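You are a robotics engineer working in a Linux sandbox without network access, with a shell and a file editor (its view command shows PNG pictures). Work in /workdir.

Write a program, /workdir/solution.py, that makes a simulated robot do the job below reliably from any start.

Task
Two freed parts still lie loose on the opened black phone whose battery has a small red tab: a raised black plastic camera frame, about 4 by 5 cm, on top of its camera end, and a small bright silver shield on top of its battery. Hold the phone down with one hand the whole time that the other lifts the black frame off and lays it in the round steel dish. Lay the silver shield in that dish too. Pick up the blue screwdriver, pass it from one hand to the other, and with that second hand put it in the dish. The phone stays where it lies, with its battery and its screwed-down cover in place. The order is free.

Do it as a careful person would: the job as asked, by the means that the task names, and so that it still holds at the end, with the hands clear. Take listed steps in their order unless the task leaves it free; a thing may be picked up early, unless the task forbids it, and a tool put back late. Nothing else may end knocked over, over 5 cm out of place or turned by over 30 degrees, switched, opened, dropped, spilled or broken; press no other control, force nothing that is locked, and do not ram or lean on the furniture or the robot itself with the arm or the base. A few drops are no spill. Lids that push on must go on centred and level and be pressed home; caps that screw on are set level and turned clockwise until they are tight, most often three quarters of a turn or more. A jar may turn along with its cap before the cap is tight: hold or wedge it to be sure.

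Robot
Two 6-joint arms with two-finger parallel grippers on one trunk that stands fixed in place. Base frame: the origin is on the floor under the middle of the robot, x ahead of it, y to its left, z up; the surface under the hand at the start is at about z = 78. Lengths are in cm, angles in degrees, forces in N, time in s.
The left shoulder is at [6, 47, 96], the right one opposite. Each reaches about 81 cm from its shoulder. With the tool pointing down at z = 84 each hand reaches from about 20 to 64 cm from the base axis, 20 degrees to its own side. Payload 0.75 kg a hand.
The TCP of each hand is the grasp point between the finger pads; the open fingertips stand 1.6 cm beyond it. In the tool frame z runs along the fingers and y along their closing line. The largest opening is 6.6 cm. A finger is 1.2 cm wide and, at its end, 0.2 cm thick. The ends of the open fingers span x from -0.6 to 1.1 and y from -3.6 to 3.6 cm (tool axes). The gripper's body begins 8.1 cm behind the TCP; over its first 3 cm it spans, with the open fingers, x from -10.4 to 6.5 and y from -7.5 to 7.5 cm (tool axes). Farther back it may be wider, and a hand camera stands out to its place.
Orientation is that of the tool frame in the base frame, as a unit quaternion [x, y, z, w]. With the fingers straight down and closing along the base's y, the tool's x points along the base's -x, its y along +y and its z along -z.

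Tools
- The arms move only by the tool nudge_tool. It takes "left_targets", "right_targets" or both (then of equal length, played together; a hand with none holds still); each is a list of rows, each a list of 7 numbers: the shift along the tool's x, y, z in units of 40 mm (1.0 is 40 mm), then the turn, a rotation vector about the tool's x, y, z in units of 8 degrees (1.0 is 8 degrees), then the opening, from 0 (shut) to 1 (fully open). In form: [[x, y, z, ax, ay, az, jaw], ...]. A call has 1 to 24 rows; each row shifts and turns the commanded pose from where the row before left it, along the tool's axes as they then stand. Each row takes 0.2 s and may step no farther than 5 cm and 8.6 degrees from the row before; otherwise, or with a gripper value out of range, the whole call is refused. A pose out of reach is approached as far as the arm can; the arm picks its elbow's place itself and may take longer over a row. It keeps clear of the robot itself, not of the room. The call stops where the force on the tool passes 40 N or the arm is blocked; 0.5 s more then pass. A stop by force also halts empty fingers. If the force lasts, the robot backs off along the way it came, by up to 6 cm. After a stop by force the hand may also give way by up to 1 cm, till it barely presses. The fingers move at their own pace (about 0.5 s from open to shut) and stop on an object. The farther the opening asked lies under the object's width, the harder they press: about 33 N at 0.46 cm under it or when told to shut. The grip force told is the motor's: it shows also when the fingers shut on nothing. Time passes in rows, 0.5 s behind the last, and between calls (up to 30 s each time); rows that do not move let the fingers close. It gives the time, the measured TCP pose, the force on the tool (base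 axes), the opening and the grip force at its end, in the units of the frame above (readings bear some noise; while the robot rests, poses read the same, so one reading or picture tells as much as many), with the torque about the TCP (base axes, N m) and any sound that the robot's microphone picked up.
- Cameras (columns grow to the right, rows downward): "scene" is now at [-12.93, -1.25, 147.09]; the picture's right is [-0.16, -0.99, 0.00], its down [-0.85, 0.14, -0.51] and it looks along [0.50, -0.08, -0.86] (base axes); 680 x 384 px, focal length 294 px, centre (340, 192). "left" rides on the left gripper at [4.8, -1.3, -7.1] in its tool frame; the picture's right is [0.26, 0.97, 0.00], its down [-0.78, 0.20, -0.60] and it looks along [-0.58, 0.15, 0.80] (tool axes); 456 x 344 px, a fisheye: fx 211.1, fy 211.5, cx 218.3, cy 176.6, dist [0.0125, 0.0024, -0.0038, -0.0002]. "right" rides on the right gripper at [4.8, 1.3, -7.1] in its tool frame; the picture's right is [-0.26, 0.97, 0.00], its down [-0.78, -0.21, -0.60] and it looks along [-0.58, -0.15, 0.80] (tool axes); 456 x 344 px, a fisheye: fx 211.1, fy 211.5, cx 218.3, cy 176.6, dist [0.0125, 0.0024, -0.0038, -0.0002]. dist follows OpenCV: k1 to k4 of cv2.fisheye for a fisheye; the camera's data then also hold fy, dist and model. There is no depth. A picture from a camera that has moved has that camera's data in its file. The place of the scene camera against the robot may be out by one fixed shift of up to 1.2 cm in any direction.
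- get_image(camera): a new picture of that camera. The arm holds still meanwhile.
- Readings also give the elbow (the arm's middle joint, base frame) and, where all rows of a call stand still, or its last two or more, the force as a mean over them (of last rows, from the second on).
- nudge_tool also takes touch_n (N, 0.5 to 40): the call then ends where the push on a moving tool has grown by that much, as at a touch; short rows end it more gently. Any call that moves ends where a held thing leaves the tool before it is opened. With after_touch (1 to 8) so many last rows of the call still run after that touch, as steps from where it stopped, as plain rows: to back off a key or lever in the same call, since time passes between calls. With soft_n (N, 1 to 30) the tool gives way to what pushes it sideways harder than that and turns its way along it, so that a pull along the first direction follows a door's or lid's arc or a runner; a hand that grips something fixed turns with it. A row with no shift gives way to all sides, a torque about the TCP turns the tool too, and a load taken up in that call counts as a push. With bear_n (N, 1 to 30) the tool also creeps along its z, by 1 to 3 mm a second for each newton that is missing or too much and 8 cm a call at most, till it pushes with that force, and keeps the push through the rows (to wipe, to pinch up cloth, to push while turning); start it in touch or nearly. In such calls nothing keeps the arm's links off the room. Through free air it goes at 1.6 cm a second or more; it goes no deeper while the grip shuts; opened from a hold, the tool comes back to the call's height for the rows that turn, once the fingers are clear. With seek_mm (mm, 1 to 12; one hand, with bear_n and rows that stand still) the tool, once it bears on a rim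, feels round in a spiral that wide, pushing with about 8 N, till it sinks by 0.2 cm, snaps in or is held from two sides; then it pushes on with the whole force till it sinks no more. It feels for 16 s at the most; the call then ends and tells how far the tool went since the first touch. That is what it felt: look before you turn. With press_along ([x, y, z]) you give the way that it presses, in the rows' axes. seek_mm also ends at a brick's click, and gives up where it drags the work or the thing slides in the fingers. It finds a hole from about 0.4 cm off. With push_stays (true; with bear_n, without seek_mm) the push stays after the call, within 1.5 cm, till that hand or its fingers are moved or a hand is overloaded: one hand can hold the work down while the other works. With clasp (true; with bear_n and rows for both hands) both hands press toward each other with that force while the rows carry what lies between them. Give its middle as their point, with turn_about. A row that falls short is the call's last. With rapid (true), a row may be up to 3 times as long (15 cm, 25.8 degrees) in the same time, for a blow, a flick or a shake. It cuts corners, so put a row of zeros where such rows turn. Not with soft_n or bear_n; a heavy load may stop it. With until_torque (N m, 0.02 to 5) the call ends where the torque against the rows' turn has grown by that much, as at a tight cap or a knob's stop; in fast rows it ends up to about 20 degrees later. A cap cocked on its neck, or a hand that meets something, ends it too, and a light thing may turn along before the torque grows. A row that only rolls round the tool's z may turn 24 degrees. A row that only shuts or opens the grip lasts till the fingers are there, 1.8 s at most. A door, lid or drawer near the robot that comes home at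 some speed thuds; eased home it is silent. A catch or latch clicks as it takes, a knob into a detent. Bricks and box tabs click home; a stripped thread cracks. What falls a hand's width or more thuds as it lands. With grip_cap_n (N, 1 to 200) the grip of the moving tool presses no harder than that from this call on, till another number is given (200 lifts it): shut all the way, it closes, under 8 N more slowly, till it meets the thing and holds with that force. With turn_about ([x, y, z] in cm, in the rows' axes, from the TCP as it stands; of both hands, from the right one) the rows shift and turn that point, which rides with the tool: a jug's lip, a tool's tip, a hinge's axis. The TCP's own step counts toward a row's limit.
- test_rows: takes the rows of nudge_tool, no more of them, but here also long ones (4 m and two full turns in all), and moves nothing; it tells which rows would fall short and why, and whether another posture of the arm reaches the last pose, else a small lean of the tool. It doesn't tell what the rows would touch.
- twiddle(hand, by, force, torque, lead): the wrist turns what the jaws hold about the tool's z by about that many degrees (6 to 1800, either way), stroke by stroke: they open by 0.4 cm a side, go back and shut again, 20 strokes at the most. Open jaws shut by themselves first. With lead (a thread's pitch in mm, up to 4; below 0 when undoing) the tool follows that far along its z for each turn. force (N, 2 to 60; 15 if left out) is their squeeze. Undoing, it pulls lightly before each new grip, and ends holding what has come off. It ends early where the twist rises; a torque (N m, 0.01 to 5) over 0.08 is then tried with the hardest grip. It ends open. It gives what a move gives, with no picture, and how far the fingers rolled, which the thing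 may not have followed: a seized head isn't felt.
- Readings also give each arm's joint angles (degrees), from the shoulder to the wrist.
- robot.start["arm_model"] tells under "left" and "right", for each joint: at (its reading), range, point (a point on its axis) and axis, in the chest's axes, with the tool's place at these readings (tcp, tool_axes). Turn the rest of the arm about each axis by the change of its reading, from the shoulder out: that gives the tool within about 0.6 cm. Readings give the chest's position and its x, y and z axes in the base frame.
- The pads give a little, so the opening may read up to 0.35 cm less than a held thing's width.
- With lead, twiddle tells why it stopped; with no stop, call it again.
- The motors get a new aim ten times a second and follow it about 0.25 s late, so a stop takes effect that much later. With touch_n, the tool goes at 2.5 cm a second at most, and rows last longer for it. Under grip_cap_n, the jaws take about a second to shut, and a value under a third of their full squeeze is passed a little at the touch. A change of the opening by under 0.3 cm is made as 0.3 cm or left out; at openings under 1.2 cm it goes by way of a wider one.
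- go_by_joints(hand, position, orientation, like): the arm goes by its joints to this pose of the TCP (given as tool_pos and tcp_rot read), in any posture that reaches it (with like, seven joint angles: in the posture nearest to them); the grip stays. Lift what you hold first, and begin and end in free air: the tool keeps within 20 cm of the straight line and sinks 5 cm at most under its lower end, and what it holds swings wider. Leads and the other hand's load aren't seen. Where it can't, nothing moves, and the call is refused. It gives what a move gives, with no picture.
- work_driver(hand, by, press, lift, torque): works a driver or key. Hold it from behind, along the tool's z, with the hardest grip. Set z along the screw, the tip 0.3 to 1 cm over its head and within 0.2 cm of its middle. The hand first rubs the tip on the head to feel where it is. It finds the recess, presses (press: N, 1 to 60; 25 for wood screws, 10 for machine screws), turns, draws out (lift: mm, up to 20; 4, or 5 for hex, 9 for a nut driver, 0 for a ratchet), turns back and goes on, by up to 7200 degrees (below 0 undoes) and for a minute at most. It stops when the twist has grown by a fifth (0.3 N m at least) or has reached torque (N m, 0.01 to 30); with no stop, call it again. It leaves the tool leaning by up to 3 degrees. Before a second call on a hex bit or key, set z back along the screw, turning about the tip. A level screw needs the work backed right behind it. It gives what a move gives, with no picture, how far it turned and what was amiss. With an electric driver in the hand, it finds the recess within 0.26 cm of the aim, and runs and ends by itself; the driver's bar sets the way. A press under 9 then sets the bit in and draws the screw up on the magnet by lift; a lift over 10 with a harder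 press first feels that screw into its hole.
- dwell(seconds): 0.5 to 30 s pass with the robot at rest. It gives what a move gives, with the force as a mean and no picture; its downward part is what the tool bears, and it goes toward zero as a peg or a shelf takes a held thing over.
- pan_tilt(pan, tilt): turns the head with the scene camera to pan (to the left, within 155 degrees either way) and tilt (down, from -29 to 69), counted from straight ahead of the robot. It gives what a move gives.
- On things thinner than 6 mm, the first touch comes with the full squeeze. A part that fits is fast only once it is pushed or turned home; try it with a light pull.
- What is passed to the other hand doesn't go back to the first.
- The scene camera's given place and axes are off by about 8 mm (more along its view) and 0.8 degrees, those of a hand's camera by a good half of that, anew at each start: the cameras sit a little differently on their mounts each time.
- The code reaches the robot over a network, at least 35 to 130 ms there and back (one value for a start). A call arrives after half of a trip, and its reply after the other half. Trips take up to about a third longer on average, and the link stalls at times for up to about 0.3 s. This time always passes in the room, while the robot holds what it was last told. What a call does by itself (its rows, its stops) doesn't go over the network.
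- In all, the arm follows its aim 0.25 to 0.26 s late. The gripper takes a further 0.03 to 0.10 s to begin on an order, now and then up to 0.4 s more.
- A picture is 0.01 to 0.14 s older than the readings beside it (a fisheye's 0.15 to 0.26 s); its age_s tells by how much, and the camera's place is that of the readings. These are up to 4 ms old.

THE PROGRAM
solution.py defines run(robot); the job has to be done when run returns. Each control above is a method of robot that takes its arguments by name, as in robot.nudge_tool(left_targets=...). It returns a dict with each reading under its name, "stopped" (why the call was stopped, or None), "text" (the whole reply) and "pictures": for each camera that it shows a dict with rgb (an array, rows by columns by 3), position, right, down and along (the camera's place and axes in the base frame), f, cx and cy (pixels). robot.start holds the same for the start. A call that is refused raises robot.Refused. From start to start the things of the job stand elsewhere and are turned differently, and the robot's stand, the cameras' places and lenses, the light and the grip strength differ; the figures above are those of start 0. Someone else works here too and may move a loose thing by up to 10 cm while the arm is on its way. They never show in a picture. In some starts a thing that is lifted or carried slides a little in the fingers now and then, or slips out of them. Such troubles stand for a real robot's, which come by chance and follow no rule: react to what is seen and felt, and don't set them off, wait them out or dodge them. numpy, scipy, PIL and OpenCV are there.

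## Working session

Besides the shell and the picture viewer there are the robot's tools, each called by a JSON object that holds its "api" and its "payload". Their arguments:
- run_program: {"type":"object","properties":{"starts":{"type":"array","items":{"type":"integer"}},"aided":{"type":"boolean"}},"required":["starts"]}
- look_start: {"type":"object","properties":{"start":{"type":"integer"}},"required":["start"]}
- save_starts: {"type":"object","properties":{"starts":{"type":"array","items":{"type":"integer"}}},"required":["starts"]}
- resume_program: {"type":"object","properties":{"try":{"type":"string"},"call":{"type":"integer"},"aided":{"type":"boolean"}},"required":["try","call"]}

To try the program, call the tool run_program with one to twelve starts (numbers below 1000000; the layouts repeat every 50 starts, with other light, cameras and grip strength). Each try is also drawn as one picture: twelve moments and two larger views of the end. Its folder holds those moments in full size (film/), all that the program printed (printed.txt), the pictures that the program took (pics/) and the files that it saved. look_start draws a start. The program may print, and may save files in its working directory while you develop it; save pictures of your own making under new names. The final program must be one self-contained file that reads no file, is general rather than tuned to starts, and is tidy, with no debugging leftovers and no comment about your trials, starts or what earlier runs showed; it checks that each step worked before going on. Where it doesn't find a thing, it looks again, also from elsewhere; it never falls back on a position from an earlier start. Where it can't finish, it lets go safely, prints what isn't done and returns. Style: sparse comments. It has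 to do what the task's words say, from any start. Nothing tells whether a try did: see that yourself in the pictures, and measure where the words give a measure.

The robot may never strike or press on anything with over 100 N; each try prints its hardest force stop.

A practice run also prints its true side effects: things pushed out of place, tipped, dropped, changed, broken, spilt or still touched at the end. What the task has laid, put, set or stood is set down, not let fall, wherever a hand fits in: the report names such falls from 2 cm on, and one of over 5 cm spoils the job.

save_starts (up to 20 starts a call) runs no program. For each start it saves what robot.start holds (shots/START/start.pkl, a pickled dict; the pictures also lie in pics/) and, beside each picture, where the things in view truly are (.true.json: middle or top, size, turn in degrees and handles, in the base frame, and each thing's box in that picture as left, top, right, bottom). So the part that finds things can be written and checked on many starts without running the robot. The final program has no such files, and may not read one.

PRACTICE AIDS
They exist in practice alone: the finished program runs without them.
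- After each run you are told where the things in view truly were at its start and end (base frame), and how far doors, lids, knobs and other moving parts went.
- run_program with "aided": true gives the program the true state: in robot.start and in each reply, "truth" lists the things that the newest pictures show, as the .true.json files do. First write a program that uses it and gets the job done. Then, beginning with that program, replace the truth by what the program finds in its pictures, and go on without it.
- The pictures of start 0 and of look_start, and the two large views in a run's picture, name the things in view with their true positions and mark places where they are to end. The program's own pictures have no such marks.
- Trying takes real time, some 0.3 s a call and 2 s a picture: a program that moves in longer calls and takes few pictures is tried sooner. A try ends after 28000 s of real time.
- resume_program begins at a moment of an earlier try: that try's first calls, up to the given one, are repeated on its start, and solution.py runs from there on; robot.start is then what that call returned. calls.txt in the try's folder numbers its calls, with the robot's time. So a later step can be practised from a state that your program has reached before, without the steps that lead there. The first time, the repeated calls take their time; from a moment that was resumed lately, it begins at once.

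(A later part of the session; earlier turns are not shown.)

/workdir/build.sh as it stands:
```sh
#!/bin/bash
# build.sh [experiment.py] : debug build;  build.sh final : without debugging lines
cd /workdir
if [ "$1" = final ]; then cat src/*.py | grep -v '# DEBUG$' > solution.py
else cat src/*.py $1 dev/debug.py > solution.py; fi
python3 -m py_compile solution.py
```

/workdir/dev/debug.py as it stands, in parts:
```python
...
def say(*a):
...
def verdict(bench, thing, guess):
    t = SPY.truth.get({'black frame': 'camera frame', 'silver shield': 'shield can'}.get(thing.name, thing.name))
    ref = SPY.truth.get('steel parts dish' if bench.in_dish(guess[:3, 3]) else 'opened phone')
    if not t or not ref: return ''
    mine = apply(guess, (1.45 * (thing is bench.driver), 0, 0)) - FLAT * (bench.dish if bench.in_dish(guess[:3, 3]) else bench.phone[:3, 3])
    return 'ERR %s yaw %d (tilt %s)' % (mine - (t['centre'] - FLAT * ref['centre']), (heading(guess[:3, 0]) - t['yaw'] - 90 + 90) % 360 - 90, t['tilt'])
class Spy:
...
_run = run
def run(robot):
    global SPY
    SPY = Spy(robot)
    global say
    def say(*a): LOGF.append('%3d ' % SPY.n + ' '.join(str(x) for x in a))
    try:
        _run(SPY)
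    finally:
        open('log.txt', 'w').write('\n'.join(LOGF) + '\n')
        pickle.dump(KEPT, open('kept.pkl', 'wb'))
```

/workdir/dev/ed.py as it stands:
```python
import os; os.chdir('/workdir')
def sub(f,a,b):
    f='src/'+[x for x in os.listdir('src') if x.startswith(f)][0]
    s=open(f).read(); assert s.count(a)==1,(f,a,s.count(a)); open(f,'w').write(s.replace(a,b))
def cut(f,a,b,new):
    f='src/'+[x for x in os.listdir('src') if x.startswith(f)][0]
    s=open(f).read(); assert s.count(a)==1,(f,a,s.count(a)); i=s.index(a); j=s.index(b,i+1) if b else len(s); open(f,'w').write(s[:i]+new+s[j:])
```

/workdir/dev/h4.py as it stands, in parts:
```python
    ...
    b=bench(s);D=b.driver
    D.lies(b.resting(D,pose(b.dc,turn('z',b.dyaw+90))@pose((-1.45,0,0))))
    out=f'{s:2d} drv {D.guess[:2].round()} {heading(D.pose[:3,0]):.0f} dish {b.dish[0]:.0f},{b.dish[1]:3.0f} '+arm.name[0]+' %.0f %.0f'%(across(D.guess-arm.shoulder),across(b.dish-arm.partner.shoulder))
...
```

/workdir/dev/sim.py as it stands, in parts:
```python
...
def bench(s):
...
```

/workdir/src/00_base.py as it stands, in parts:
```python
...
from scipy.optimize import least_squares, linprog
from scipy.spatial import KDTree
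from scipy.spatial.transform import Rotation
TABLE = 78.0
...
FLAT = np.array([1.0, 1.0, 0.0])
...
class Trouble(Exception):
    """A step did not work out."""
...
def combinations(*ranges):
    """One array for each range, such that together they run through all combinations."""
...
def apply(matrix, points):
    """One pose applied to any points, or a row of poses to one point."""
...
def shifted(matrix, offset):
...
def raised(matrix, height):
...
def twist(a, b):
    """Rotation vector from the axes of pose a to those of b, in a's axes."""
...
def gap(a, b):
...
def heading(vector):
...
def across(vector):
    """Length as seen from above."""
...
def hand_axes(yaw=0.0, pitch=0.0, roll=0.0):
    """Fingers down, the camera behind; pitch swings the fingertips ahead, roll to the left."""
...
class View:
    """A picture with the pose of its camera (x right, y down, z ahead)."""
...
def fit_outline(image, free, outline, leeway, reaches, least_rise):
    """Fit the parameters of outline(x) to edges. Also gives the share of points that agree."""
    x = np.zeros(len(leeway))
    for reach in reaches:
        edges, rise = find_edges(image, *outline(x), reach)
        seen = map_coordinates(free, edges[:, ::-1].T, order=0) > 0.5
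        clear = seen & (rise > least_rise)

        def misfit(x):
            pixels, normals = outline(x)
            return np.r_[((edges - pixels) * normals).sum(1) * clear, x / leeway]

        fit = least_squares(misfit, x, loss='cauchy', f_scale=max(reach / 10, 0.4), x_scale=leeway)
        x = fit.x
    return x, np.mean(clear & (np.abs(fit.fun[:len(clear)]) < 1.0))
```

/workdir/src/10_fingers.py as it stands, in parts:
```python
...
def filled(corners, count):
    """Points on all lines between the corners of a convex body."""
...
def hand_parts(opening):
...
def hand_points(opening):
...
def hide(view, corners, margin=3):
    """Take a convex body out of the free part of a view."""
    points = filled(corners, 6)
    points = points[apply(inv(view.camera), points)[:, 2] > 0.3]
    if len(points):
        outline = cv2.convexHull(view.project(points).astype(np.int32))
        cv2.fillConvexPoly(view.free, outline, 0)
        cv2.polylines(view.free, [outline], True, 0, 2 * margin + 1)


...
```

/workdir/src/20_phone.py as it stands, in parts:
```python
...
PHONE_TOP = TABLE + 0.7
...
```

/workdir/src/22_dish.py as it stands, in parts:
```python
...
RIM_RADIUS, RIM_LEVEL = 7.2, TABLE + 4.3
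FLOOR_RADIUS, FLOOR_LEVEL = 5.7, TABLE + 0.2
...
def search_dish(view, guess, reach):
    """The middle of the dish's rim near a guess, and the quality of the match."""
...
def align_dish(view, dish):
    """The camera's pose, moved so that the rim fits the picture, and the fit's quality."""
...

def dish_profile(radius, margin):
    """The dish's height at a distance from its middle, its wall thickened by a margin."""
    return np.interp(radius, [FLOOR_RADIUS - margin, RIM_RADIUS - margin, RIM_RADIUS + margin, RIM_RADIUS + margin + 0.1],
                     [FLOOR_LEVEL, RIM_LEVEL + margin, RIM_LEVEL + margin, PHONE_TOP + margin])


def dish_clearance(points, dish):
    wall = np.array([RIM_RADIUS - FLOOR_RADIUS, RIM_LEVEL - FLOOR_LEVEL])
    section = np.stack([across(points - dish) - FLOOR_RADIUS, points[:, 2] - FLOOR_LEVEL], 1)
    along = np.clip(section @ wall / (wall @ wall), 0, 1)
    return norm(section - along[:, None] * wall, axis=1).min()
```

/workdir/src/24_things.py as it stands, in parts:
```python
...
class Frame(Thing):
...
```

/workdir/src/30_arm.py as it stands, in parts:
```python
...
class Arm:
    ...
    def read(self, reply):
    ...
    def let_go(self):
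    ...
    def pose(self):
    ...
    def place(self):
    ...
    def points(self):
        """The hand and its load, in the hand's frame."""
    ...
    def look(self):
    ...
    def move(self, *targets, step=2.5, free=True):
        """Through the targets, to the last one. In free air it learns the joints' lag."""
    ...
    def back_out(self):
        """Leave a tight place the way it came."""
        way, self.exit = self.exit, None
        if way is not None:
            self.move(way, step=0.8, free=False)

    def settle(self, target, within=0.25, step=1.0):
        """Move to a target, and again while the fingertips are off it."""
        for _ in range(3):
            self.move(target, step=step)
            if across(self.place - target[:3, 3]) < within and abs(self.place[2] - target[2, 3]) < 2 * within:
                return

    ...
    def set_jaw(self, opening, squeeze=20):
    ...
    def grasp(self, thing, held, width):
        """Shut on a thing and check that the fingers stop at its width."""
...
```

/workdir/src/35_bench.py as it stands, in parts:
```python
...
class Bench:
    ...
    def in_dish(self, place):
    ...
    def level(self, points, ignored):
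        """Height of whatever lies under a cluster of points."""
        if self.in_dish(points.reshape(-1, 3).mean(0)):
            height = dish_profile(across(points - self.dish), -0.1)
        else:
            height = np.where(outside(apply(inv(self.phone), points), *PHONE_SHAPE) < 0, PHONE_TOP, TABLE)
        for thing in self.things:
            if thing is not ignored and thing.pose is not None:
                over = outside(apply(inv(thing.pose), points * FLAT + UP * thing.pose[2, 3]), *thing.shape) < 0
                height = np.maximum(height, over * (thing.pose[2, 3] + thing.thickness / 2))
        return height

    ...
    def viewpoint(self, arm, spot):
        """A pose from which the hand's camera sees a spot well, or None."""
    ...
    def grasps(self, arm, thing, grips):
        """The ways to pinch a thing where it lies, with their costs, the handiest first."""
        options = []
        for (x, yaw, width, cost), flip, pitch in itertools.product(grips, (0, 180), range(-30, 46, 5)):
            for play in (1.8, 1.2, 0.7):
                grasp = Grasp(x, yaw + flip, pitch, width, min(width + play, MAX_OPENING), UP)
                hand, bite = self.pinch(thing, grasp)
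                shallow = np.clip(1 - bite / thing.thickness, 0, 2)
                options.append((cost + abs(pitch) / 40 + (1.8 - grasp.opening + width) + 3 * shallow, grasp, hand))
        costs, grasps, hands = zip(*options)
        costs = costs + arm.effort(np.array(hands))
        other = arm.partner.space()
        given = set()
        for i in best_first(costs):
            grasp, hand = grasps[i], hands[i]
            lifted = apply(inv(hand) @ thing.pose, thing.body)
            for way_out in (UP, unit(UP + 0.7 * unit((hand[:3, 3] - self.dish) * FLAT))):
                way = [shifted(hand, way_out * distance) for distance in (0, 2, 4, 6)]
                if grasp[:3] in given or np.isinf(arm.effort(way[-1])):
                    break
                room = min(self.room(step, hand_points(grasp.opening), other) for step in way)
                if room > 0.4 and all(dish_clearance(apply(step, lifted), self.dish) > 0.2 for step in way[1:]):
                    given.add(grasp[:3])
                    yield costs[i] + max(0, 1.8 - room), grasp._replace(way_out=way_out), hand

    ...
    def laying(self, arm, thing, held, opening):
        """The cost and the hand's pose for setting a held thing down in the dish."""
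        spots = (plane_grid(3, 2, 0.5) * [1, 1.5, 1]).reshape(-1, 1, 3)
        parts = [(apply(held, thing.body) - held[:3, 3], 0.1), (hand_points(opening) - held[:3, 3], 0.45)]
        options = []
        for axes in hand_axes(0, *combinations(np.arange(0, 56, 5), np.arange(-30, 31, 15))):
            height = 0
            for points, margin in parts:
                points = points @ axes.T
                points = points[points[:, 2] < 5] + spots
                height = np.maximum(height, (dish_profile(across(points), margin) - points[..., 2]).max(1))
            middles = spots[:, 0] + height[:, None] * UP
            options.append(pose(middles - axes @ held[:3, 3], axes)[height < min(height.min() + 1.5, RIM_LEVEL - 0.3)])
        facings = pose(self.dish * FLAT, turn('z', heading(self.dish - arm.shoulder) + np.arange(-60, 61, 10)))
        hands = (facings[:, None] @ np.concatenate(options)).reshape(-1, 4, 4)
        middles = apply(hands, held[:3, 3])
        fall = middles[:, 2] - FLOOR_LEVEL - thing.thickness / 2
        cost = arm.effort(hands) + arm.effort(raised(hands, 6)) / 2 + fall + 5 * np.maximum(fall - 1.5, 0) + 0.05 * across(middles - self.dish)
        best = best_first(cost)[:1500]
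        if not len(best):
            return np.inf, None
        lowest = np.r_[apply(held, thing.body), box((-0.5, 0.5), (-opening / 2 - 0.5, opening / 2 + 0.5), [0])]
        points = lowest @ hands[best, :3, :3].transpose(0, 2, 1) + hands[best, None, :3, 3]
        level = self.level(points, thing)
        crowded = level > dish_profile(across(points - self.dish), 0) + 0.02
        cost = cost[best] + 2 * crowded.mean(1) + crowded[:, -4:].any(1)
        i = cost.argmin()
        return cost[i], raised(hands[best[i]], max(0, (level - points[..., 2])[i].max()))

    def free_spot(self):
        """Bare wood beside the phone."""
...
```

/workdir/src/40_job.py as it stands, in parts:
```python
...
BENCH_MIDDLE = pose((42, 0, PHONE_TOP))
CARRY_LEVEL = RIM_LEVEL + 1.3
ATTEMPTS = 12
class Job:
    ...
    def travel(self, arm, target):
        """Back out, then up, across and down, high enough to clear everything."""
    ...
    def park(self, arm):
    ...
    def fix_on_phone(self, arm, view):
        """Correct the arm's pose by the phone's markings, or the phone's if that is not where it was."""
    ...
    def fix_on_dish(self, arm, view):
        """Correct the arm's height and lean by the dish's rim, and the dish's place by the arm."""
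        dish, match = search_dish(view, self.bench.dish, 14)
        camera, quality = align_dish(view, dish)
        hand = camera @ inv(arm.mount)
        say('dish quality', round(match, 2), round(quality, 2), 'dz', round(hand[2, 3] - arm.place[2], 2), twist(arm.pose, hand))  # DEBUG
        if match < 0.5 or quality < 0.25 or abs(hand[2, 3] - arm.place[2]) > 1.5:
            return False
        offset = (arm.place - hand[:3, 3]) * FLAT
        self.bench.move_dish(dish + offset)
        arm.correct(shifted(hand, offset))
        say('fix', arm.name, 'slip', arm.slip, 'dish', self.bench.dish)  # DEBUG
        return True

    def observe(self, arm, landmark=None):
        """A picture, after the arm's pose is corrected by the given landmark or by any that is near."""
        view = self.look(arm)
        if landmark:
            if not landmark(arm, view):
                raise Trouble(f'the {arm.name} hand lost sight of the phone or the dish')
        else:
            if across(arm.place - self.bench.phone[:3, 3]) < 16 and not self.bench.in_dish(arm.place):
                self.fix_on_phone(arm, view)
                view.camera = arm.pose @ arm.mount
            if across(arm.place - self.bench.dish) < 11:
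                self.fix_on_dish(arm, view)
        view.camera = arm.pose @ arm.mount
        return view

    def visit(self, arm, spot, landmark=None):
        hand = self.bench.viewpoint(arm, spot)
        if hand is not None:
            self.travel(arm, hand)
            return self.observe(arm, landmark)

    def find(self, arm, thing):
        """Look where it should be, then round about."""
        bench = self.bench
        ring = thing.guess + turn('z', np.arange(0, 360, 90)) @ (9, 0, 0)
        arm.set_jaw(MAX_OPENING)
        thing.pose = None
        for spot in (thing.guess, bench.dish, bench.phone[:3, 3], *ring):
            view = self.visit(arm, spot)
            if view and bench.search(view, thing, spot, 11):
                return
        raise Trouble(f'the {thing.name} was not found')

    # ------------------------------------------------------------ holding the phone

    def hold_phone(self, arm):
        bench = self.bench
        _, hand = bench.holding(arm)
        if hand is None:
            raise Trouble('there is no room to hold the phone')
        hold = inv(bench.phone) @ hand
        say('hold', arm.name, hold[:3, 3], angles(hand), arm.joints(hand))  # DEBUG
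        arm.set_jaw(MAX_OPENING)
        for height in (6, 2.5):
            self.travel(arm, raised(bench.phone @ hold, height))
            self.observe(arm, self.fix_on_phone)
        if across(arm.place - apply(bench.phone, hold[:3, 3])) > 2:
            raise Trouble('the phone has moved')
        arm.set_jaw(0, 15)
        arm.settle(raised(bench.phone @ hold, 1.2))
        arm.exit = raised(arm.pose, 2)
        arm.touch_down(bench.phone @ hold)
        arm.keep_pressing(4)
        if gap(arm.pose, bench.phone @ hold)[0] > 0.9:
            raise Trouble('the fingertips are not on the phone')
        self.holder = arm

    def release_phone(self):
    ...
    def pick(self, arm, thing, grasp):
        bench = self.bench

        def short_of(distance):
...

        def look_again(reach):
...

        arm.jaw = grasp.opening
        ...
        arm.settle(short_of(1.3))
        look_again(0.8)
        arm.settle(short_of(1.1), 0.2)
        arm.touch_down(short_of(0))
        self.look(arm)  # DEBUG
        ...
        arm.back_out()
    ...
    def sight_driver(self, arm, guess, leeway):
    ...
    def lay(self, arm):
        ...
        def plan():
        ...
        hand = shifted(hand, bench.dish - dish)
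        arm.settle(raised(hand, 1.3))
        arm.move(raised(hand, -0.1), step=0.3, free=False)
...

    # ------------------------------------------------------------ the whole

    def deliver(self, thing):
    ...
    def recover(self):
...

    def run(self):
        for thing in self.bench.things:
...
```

```bash
cd /workdir && python3 - <<'E'
exec(open('/workdir/dev/ed.py').read())
sub('00','''Also gives the share of points that agree."""''','''Also gives the share of seen points that agree."""''')
sub('00','return x, np.mean(clear & (np.abs(fit.fun[:len(clear)]) < 1.0))','return x, np.sum(clear & (np.abs(fit.fun[:len(clear)]) < 1.0)) / max(seen.sum(), 0.35 * len(seen))')
sub('10','''    points = filled(corners, 6)
''','''    points = filled(corners[ConvexHull(corners).vertices], 6)
''')
sub('00','import KDTree','import ConvexHull, KDTree')
cut('22','def dish_profile','def dish_clearance','''def dish_inside(radius):
    """Height of the dish's floor and of its wall, which is thought to go on above the rim."""
    return FLOOR_LEVEL + np.maximum(radius - FLOOR_RADIUS, 0) * (RIM_LEVEL - FLOOR_LEVEL) / (RIM_RADIUS - FLOOR_RADIUS)


def dish_outline(radius, margin=0.45):
    """The height that a hand has to keep at a distance from the dish's middle."""
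    return np.where(radius < RIM_RADIUS + margin, np.minimum(dish_inside(radius + margin), RIM_LEVEL + margin), PHONE_TOP + margin)


''')
sub('35','dish_profile(across(points - self.dish), -0.1)','dish_inside(across(points - self.dish) - 0.1)')
cut('35','        parts = [(apply(held','            middles = spots','''        options = []
        for axes in hand_axes(0, *combinations(np.arange(0, 56, 5), np.arange(-30, 31, 15))):
            load, hand = ((points - held[:3, 3]) @ axes.T for points in (apply(held, thing.body), hand_points(opening)))
            load, hand = load + spots, hand[hand[:, 2] < 5] + spots
            height = np.maximum((dish_inside(across(load) + 0.1) - load[..., 2]).max(1),
                                (dish_outline(across(hand)) - hand[..., 2]).max(1))
''')
sub('35','dish_profile(across(points - self.dish), 0) + 0.02','dish_inside(across(points - self.dish)) + 0.02')
sub('30','self.move(way, step=0.8, free=False)','self.move(way, step=0.8)')
sub('40','RIM_LEVEL + 1.3','RIM_LEVEL + 1.8')
cut('40','        dish, match = search_dish(view, self.bench.dish','        offset = (arm.place - hand[:3, 3]) * FLAT','''        for reach, least in ((3, 0.55), (14, 0.7)):
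            dish, match = search_dish(view, self.bench.dish, reach)
            camera, quality = align_dish(view, dish)
            hand = camera @ inv(arm.mount)
            say('dish quality', round(match, 2), round(quality, 2), 'dz', round(hand[2, 3] - arm.place[2], 2), twist(arm.pose, hand))  # DEBUG
            if min(match, quality) > least and abs(hand[2, 3] - arm.place[2]) < 2 and gap(hand, arm.pose)[1] < 8:
                break
        else:
            return False
''')
cut('40','    def observe(','    def find(','''    def observe(self, arm, landmark=None):
        """A picture, with the arm's pose corrected by whatever is near, or None if it lacks a given landmark."""
        view = self.look(arm)
        if arm.load:
            hide(view, apply(arm.pose @ arm.held, arm.load.body), 5)
        if landmark:
            if not landmark(arm, view):
                return None
        else:
            if across(arm.place - self.bench.phone[:3, 3]) < 16 and not self.bench.in_dish(arm.place):
                self.fix_on_phone(arm, view)
                view.camera = arm.pose @ arm.mount
            if across(arm.place - self.bench.dish) < 11:
                self.fix_on_dish(arm, view)
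        view.camera = arm.pose @ arm.mount
        return view

    def hover(self, arm, landmark, target):
        """Go to target(), which depends on a landmark, until a look from there confirms it."""
        for _ in range(4):
            self.travel(arm, target())
            if not self.observe(arm, landmark):
                self.travel(arm, shifted(arm.pose, (-5, 0, 8)))
                self.observe(arm, landmark)
            elif across(target()[:3, 3] - arm.place) < 2.5:
                return
        raise Trouble(f'the {arm.name} hand lost sight of the phone or the dish')

    def visit(self, arm, spot):
        hand = self.bench.viewpoint(arm, spot)
        if hand is not None:
            self.travel(arm, hand)
            return self.observe(arm)

''')
cut('40','        for height in (6, 2.5):','        arm.set_jaw(0, 15)','''        self.hover(arm, self.fix_on_phone, lambda: raised(bench.phone @ hold, 6))
        arm.exit = arm.pose
        arm.move(raised(bench.phone @ hold, 2.5))
        if not self.observe(arm, self.fix_on_phone) or across(arm.place - apply(bench.phone, hold[:3, 3])) > 2:
            raise Trouble('the phone has moved')
''')
cut('40','        for _ in range(3):\n            dish = bench.dish','        arm.settle(raised(hand, 1.3))','''        over_dish = shifted(raised(plan(), 5.5), -bench.dish)
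        self.hover(arm, self.fix_on_dish, lambda: shifted(over_dish, bench.dish))
        if thing is bench.driver:
            arm.held = inv(arm.pose) @ self.sight_driver(arm, arm.pose @ arm.held, 0.3)
        hand, dish = plan(), bench.dish
        arm.exit = raised(hand, 6)
        arm.move(raised(hand, 5.5), raised(hand, 2.5), step=1.2)
        if self.observe(arm, self.fix_on_dish) and across(bench.dish - dish) > 1.5:
            raise Trouble('the dish has moved')
        hand = shifted(hand, bench.dish - dish)
''')
sub('40','''    # ------------------------------------------------------------ the whole
''','''    def set_down(self, arm):
        """Leave a load that cannot be delivered on the bare bench."""
        hand = self.bench.viewpoint(arm, self.bench.free_spot())
        if hand is None:
            raise Trouble(f'there is no place for the {arm.load.name}')
        hand = raised(hand, TABLE - apply(hand, arm.points())[:, 2].min())
        self.travel(arm, raised(hand, 2))
        arm.move(hand, step=0.3, free=False)
        arm.let_go()
        arm.set_jaw(arm.width + 1.5)

    # ------------------------------------------------------------ the whole
''')
cut('40','    def run(self):','def run(robot)','''    def tidy_up(self):
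        for arm in self.arms:
            if arm.load:
                self.set_down(arm)
        self.release_phone()
        for arm in self.arms:
            self.park(arm)

    def persist(self, step, attempts):
        for attempt in range(attempts):
            try:
                if attempt:
                    self.recover()
                return step()
            except Trouble as trouble:
                say('TROUBLE', trouble)  # DEBUG
                print(f'Trouble: {trouble}.')

    def run(self):
        for thing in self.bench.things:
            self.persist(functools.partial(self.deliver, thing), ATTEMPTS)
            self.persist(self.tidy_up, 3)
        left_over = [thing.name for thing in self.bench.things if not thing.laid]
        print('Not in the dish: ' + ', '.join(left_over) if left_over else 'All three things lie in the dish.')


''')
sub('40','''        look_again(0.8)
''','''        look_again(0.8)
        arm.jaw = min(grasp.opening, grasp.width + 1.2)
''')
s=open('dev/debug.py').read()
s=s.replace("(heading(guess[:3, 0]) - t['yaw'] - 90 + 90) % 360 - 90","(heading(guess[:3, 0]) - t['yaw'] - 90 * (-1 if thing is bench.driver else 1) + 90) % 360 - 90")
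open('dev/debug.py','w').write(s)
E
sed -i 's/b.dyaw+90/b.dyaw-90/' dev/h4.py
cat > dev/h7.py <<'E'
exec(open('/workdir/dev/load.py').read())
K=pickle.load(open('runs/022_start8/kept.pkl','rb'))
for i in (2,9,10,76,78,79,80):
    k=K[i];v=View(k['picture'],k['camera'])
    for part in hand_parts(k['opening'])[:4]: hide(v,apply(k['pose'],part))
    if i in(9,10): hide(v,apply(k['pose']@pose((0,0,-.2)),Frame().body),5)
    for reach in (3,14):
        d,m=search_dish(v,np.array([57,10,82.3]),reach);c,q=align_dish(v,d);print(i,reach,d,round(m,2),round(q,2),(c@inv(k['camera']))[:3,:3][2],(c-k['camera'])[:3,3])
E
python3 dev/h7.py; ./build.sh
```

```text
2 3 [57.25  9.75 82.3 ] 0.86 0.92 [-0.01  0.02  1.  ] [-0.13 -0.25  0.27]
2 14 [57.25  9.75 82.3 ] 0.86 0.92 [-0.01  0.02  1.  ] [-0.13 -0.25  0.27]
9 3 [57.   9.5 82.3] 0.92 1.0 [-0.02 -0.    1.  ] [-0.01  0.06  0.05]
9 14 [57.   9.5 82.3] 0.92 1.0 [-0.02 -0.    1.  ] [-0.01  0.06  0.05]
10 3 [57.75 12.5  82.3 ] 0.32 0.83 [ 0.04 -0.    1.  ] [-1.63  5.31  3.13]
10 14 [67.75 -3.25 82.3 ] 0.51 0.13 [ 0. -0.  1.] [-0.08 -0.08 -0.  ]
76 3 [56.25 11.   82.3 ] 0.81 0.98 [-0.   -0.02  1.  ] [-0.5   0.61  0.03]
76 14 [56.25 11.   82.3 ] 0.81 0.98 [-0.   -0.02  1.  ] [-0.5   0.61  0.03]
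78 3 [57.    9.75 82.3 ] 0.8 0.93 [-0.02  0.03  1.  ] [ 0.01 -0.64 -0.22]
78 14 [57.    9.75 82.3 ] 0.8 0.93 [-0.02  0.03  1.  ] [ 0.01 -0.64 -0.22]
79 3 [57.5 11.  82.3] 0.24 0.54 [-0.01  0.    1.  ] [0.3  0.88 0.17]
79 14 [53.   -3.75 82.3 ] 0.35 0.25 [-0. -0.  1.] [ 1.14 -0.27 -0.04]
80 3 [57.   10.25 82.3 ] 0.91 1.0 [0. 0. 1.] [-0.04 -0.04 -0.1 ]
80 14 [57.   10.25 82.3 ] 0.91 1.0 [0. 0. 1.] [-0.04 -0.04 -0.1 ]
```

{"api": "run_program", "payload": {"starts": [8,6,12,0], "aided": true}}

```text
start 8: the program ran to its end; ended at 239 s after 156 calls; force stops 0; side effects: none; picture: runs/023_start8/film.png
truly, at the start (base frame, cm): opened phone middle [36.0, 10.0, 78.4], turned -90.0 degrees; camera frame middle [40.9, 9.5, 78.9], turned -90.0 degrees; steel parts dish middle [57.4, 8.7, 80.1], turned -92.0 degrees; shield can middle [34.5, 10.0, 78.8], turned -90.0 degrees; blue screwdriver middle [43.5, -12.4, 78.5], turned -55.0 degrees; phone battery middle [35.1, 10.0, 78.5], turned -90.0 degrees; board cover middle [41.1, 10.0, 78.6], turned -90.0 degrees; small plastic cup middle [70.5, -11.0, 80.0], turned -90.0 degrees
truly, at the end (base frame, cm): opened phone middle [36.2, 9.6, 78.4], turned -91.0 degrees; camera frame middle [55.1, 10.3, 78.6], turned -127.0 degrees; steel parts dish middle [57.4, 8.7, 80.1], turned -92.0 degrees; shield can middle [57.7, 6.3, 78.7], turned -85.0 degrees; blue screwdriver middle [59.3, 9.5, 78.9], turned 21.0 degrees; phone battery middle [35.3, 9.7, 78.5], turned -91.0 degrees; board cover middle [41.3, 9.6, 78.6], turned -91.0 degrees
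truly, parts that move: phone power button slides from 0 (shut) to 1 (open) mm: -0 at the start, -0 to -0 on the way, -0 at the end; heater knob turns from 0 (shut) to 120 (open) degrees: 0 at the start, 0 to 0 on the way, 0 at the end; charger switch turns from -9 (shut) to 9 (open) degrees: -9 at the start, -9 to -9 on the way, -9 at the end
All three things lie in the dish.

start 6: the program ran to its end; ended at 711 s after 408 calls; force stops 0; side effects: blue screwdriver was let fall 4 cm into its place; picture: runs/023_start6/film.png
truly, at the start (base frame, cm): opened phone middle [41.0, 10.0, 78.4], turned -90.0 degrees; camera frame middle [45.9, 9.5, 78.9], turned -90.0 degrees; steel parts dish middle [60.0, 4.7, 80.1], turned 101.0 degrees; shield can middle [39.5, 10.0, 78.8], turned -90.0 degrees; blue screwdriver middle [43.1, -8.5, 78.5], turned -52.0 degrees; phone battery middle [40.1, 10.0, 78.5], turned -90.0 degrees; board cover middle [46.1, 10.0, 78.6], turned -90.0 degrees
truly, at the end (base frame, cm): opened phone middle [41.4, 8.6, 78.4], turned -90.0 degrees; camera frame middle [58.4, 5.7, 78.6], turned -129.0 degrees; steel parts dish middle [59.8, 4.7, 80.1], turned 100.0 degrees; shield can middle [56.9, 2.4, 78.5], turned -143.0 degrees; blue screwdriver middle [36.6, 0.6, 78.5], turned -57.0 degrees; phone battery middle [40.5, 8.6, 78.5], turned -90.0 degrees; phone screw middle [45.0, 11.7, 78.6], turned -90.0 degrees; phone screw middle [46.6, 11.7, 78.6], turned -90.0 degrees; board cover middle [46.5, 8.6, 78.6], turned -90.0 degrees; phone screw middle [44.9, 5.5, 78.6], turned -90.0 degrees; phone screw middle [47.9, 5.5, 78.6], turned -90.0 degrees
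truly, parts that move: heater knob turns from 0 (shut) to 120 (open) degrees: 0 at the start, 0 to 0 on the way, 0 at the end; charger switch turns from -9 (shut) to 9 (open) degrees: -9 at the start, -9 to -9 on the way, -9 at the end; phone power button slides from 0 (shut) to 1 (open) mm: -0 at the start, -0 to -0 on the way, -0 at the end
Trouble: the silver shield slipped out of the left hand.
Trouble: the silver shield slipped out of the left hand.
Trouble: the silver shield slipped out of the left hand.
Trouble: neither hand can take the silver shield where it lies.
Trouble: the silver shield is no longer where it was.
Trouble: the silver shield is no longer where it was.
Trouble: the silver shield is no longer where it was.
Trouble: neither hand can take the silver shield where it lies.
Trouble: the silver shield is no longer where it was.
Trouble: the silver shield is no longer where it was.
Trouble: the silver shield is no longer where it was.
Trouble: the silver shield is no longer where it was.
Trouble: the left hand does not see the screwdriver.
Trouble: the left hand does not see the screwdriver.
Trouble: the left hand does not see the screwdriver.
Trouble: the left hand does not see the screwdriver.
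Trouble: the left hand does not see the screwdriver.
Trouble: the left hand does not see the screwdriver.
Trouble: the left hand does not see the screwdriver.
Trouble: the left hand does not see the screwdriver.
Trouble: the left hand does not see the screwdriver.
Trouble: the left hand does not see the screwdriver.
Trouble: the left hand does not see the screwdriver.
Trouble: the left hand does not see the screwdriver.
Not in the dish: silver shield, blue screwdriver

start 12: the program ran to its end; ended at 541 s after 288 calls; force stops 0; side effects: none; picture: runs/023_start12/film.png
truly, at the start (base frame, cm): opened phone middle [36.0, 0.0, 78.4], turned -90.0 degrees; camera frame middle [40.9, -0.5, 78.9], turned -90.0 degrees; steel parts dish middle [58.6, -5.8, 80.1], turned -116.0 degrees; shield can middle [34.5, 0.0, 78.8], turned -90.0 degrees; blue screwdriver middle [43.3, -16.5, 78.5], turned 168.0 degrees; phone battery middle [35.1, 0.0, 78.5], turned -90.0 degrees; board cover middle [41.1, 0.0, 78.6], turned -90.0 degrees; usb plug middle [71.1, 10.0, 79.1], turned -90.0 degrees; charger switch middle [74.8, 10.0, 82.0], turned to -9.0 degrees (shut -9.0, open 9.0)
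truly, at the end (base frame, cm): opened phone middle [36.1, 0.0, 78.4], turned -90.0 degrees; camera frame middle [50.0, -5.1, 78.6], turned -48.0 degrees; steel parts dish middle [52.1, -4.0, 80.1], turned -118.0 degrees; shield can middle [54.8, -5.7, 78.5], turned -57.0 degrees; blue screwdriver middle [51.6, -4.0, 79.3], turned -139.0 degrees; phone screw middle [39.7, -3.2, 78.6], turned -90.0 degrees; phone screw middle [42.7, -3.2, 78.6], turned -90.0 degrees; phone battery middle [35.2, 0.0, 78.5], turned -90.0 degrees; board cover middle [41.2, -0.1, 78.6], turned -90.0 degrees
truly, parts that move: charger switch turns from -9 (shut) to 9 (open) degrees: -9 at the start, -9 to -9 on the way, -9 at the end; phone power button slides from 0 (shut) to 1 (open) mm: -0 at the start, -0 to -0 on the way, -0 at the end; heater knob turns from 0 (shut) to 120 (open) degrees: 0 at the start, 0 to 0 on the way, 0 at the end
Trouble: the silver shield slipped out of the right hand.
Trouble: neither hand can take the silver shield where it lies.
Trouble: neither hand can take the silver shield where it lies.
Trouble: neither hand can take the silver shield where it lies.
Trouble: the left hand missed the silver shield (opening 0.0 cm).
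Trouble: neither hand can take the silver shield where it lies.
Trouble: neither hand can take the silver shield where it lies.
Trouble: neither hand can take the silver shield where it lies.
Trouble: neither hand can take the silver shield where it lies.
Trouble: neither hand can take the silver shield where it lies.
Trouble: neither hand can take the silver shield where it lies.
Trouble: neither hand can take the silver shield where it lies.
Not in the dish: silver shield

start 0: the program ran to its end; ended at 245 s after 154 calls; force stops 0; side effects: none; picture: runs/023_start0/film.png
truly, at the start (base frame, cm): opened phone middle [36.0, 10.0, 78.4], turned -90.0 degrees; camera frame middle [40.9, 9.5, 78.9], turned -90.0 degrees; steel parts dish middle [53.9, 0.9, 80.1], turned -1.0 degrees; shield can middle [34.5, 10.0, 78.8], turned -90.0 degrees; blue screwdriver middle [36.1, -3.0, 78.5], turned 166.0 degrees; phone battery middle [35.1, 10.0, 78.5], turned -90.0 degrees; board cover middle [41.1, 10.0, 78.6], turned -90.0 degrees
truly, at the end (base frame, cm): opened phone middle [36.1, 9.6, 78.4], turned -90.0 degrees; camera frame middle [51.6, 2.9, 78.6], turned -135.0 degrees; steel parts dish middle [53.8, 1.0, 80.1], turned -1.0 degrees; shield can middle [53.6, -1.3, 78.5], turned -87.0 degrees; blue screwdriver middle [55.7, 1.9, 78.9], turned 25.0 degrees; phone battery middle [35.2, 9.6, 78.5], turned -90.0 degrees; board cover middle [41.2, 9.6, 78.6], turned -90.0 degrees; phone screw middle [42.7, 6.5, 78.6], turned -90.0 degrees
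truly, parts that move: phone power button slides from 0 (shut) to 1 (open) mm: -0 at the start, -0 to -0 on the way, -0 at the end; heater knob turns from 0 (shut) to 120 (open) degrees: 0 at the start, 0 to 0 on the way, 0 at the end; charger switch turns from -9 (shut) to 9 (open) degrees: -9 at the start, -9 to -9 on the way, -9 at the end
All three things lie in the dish.
```

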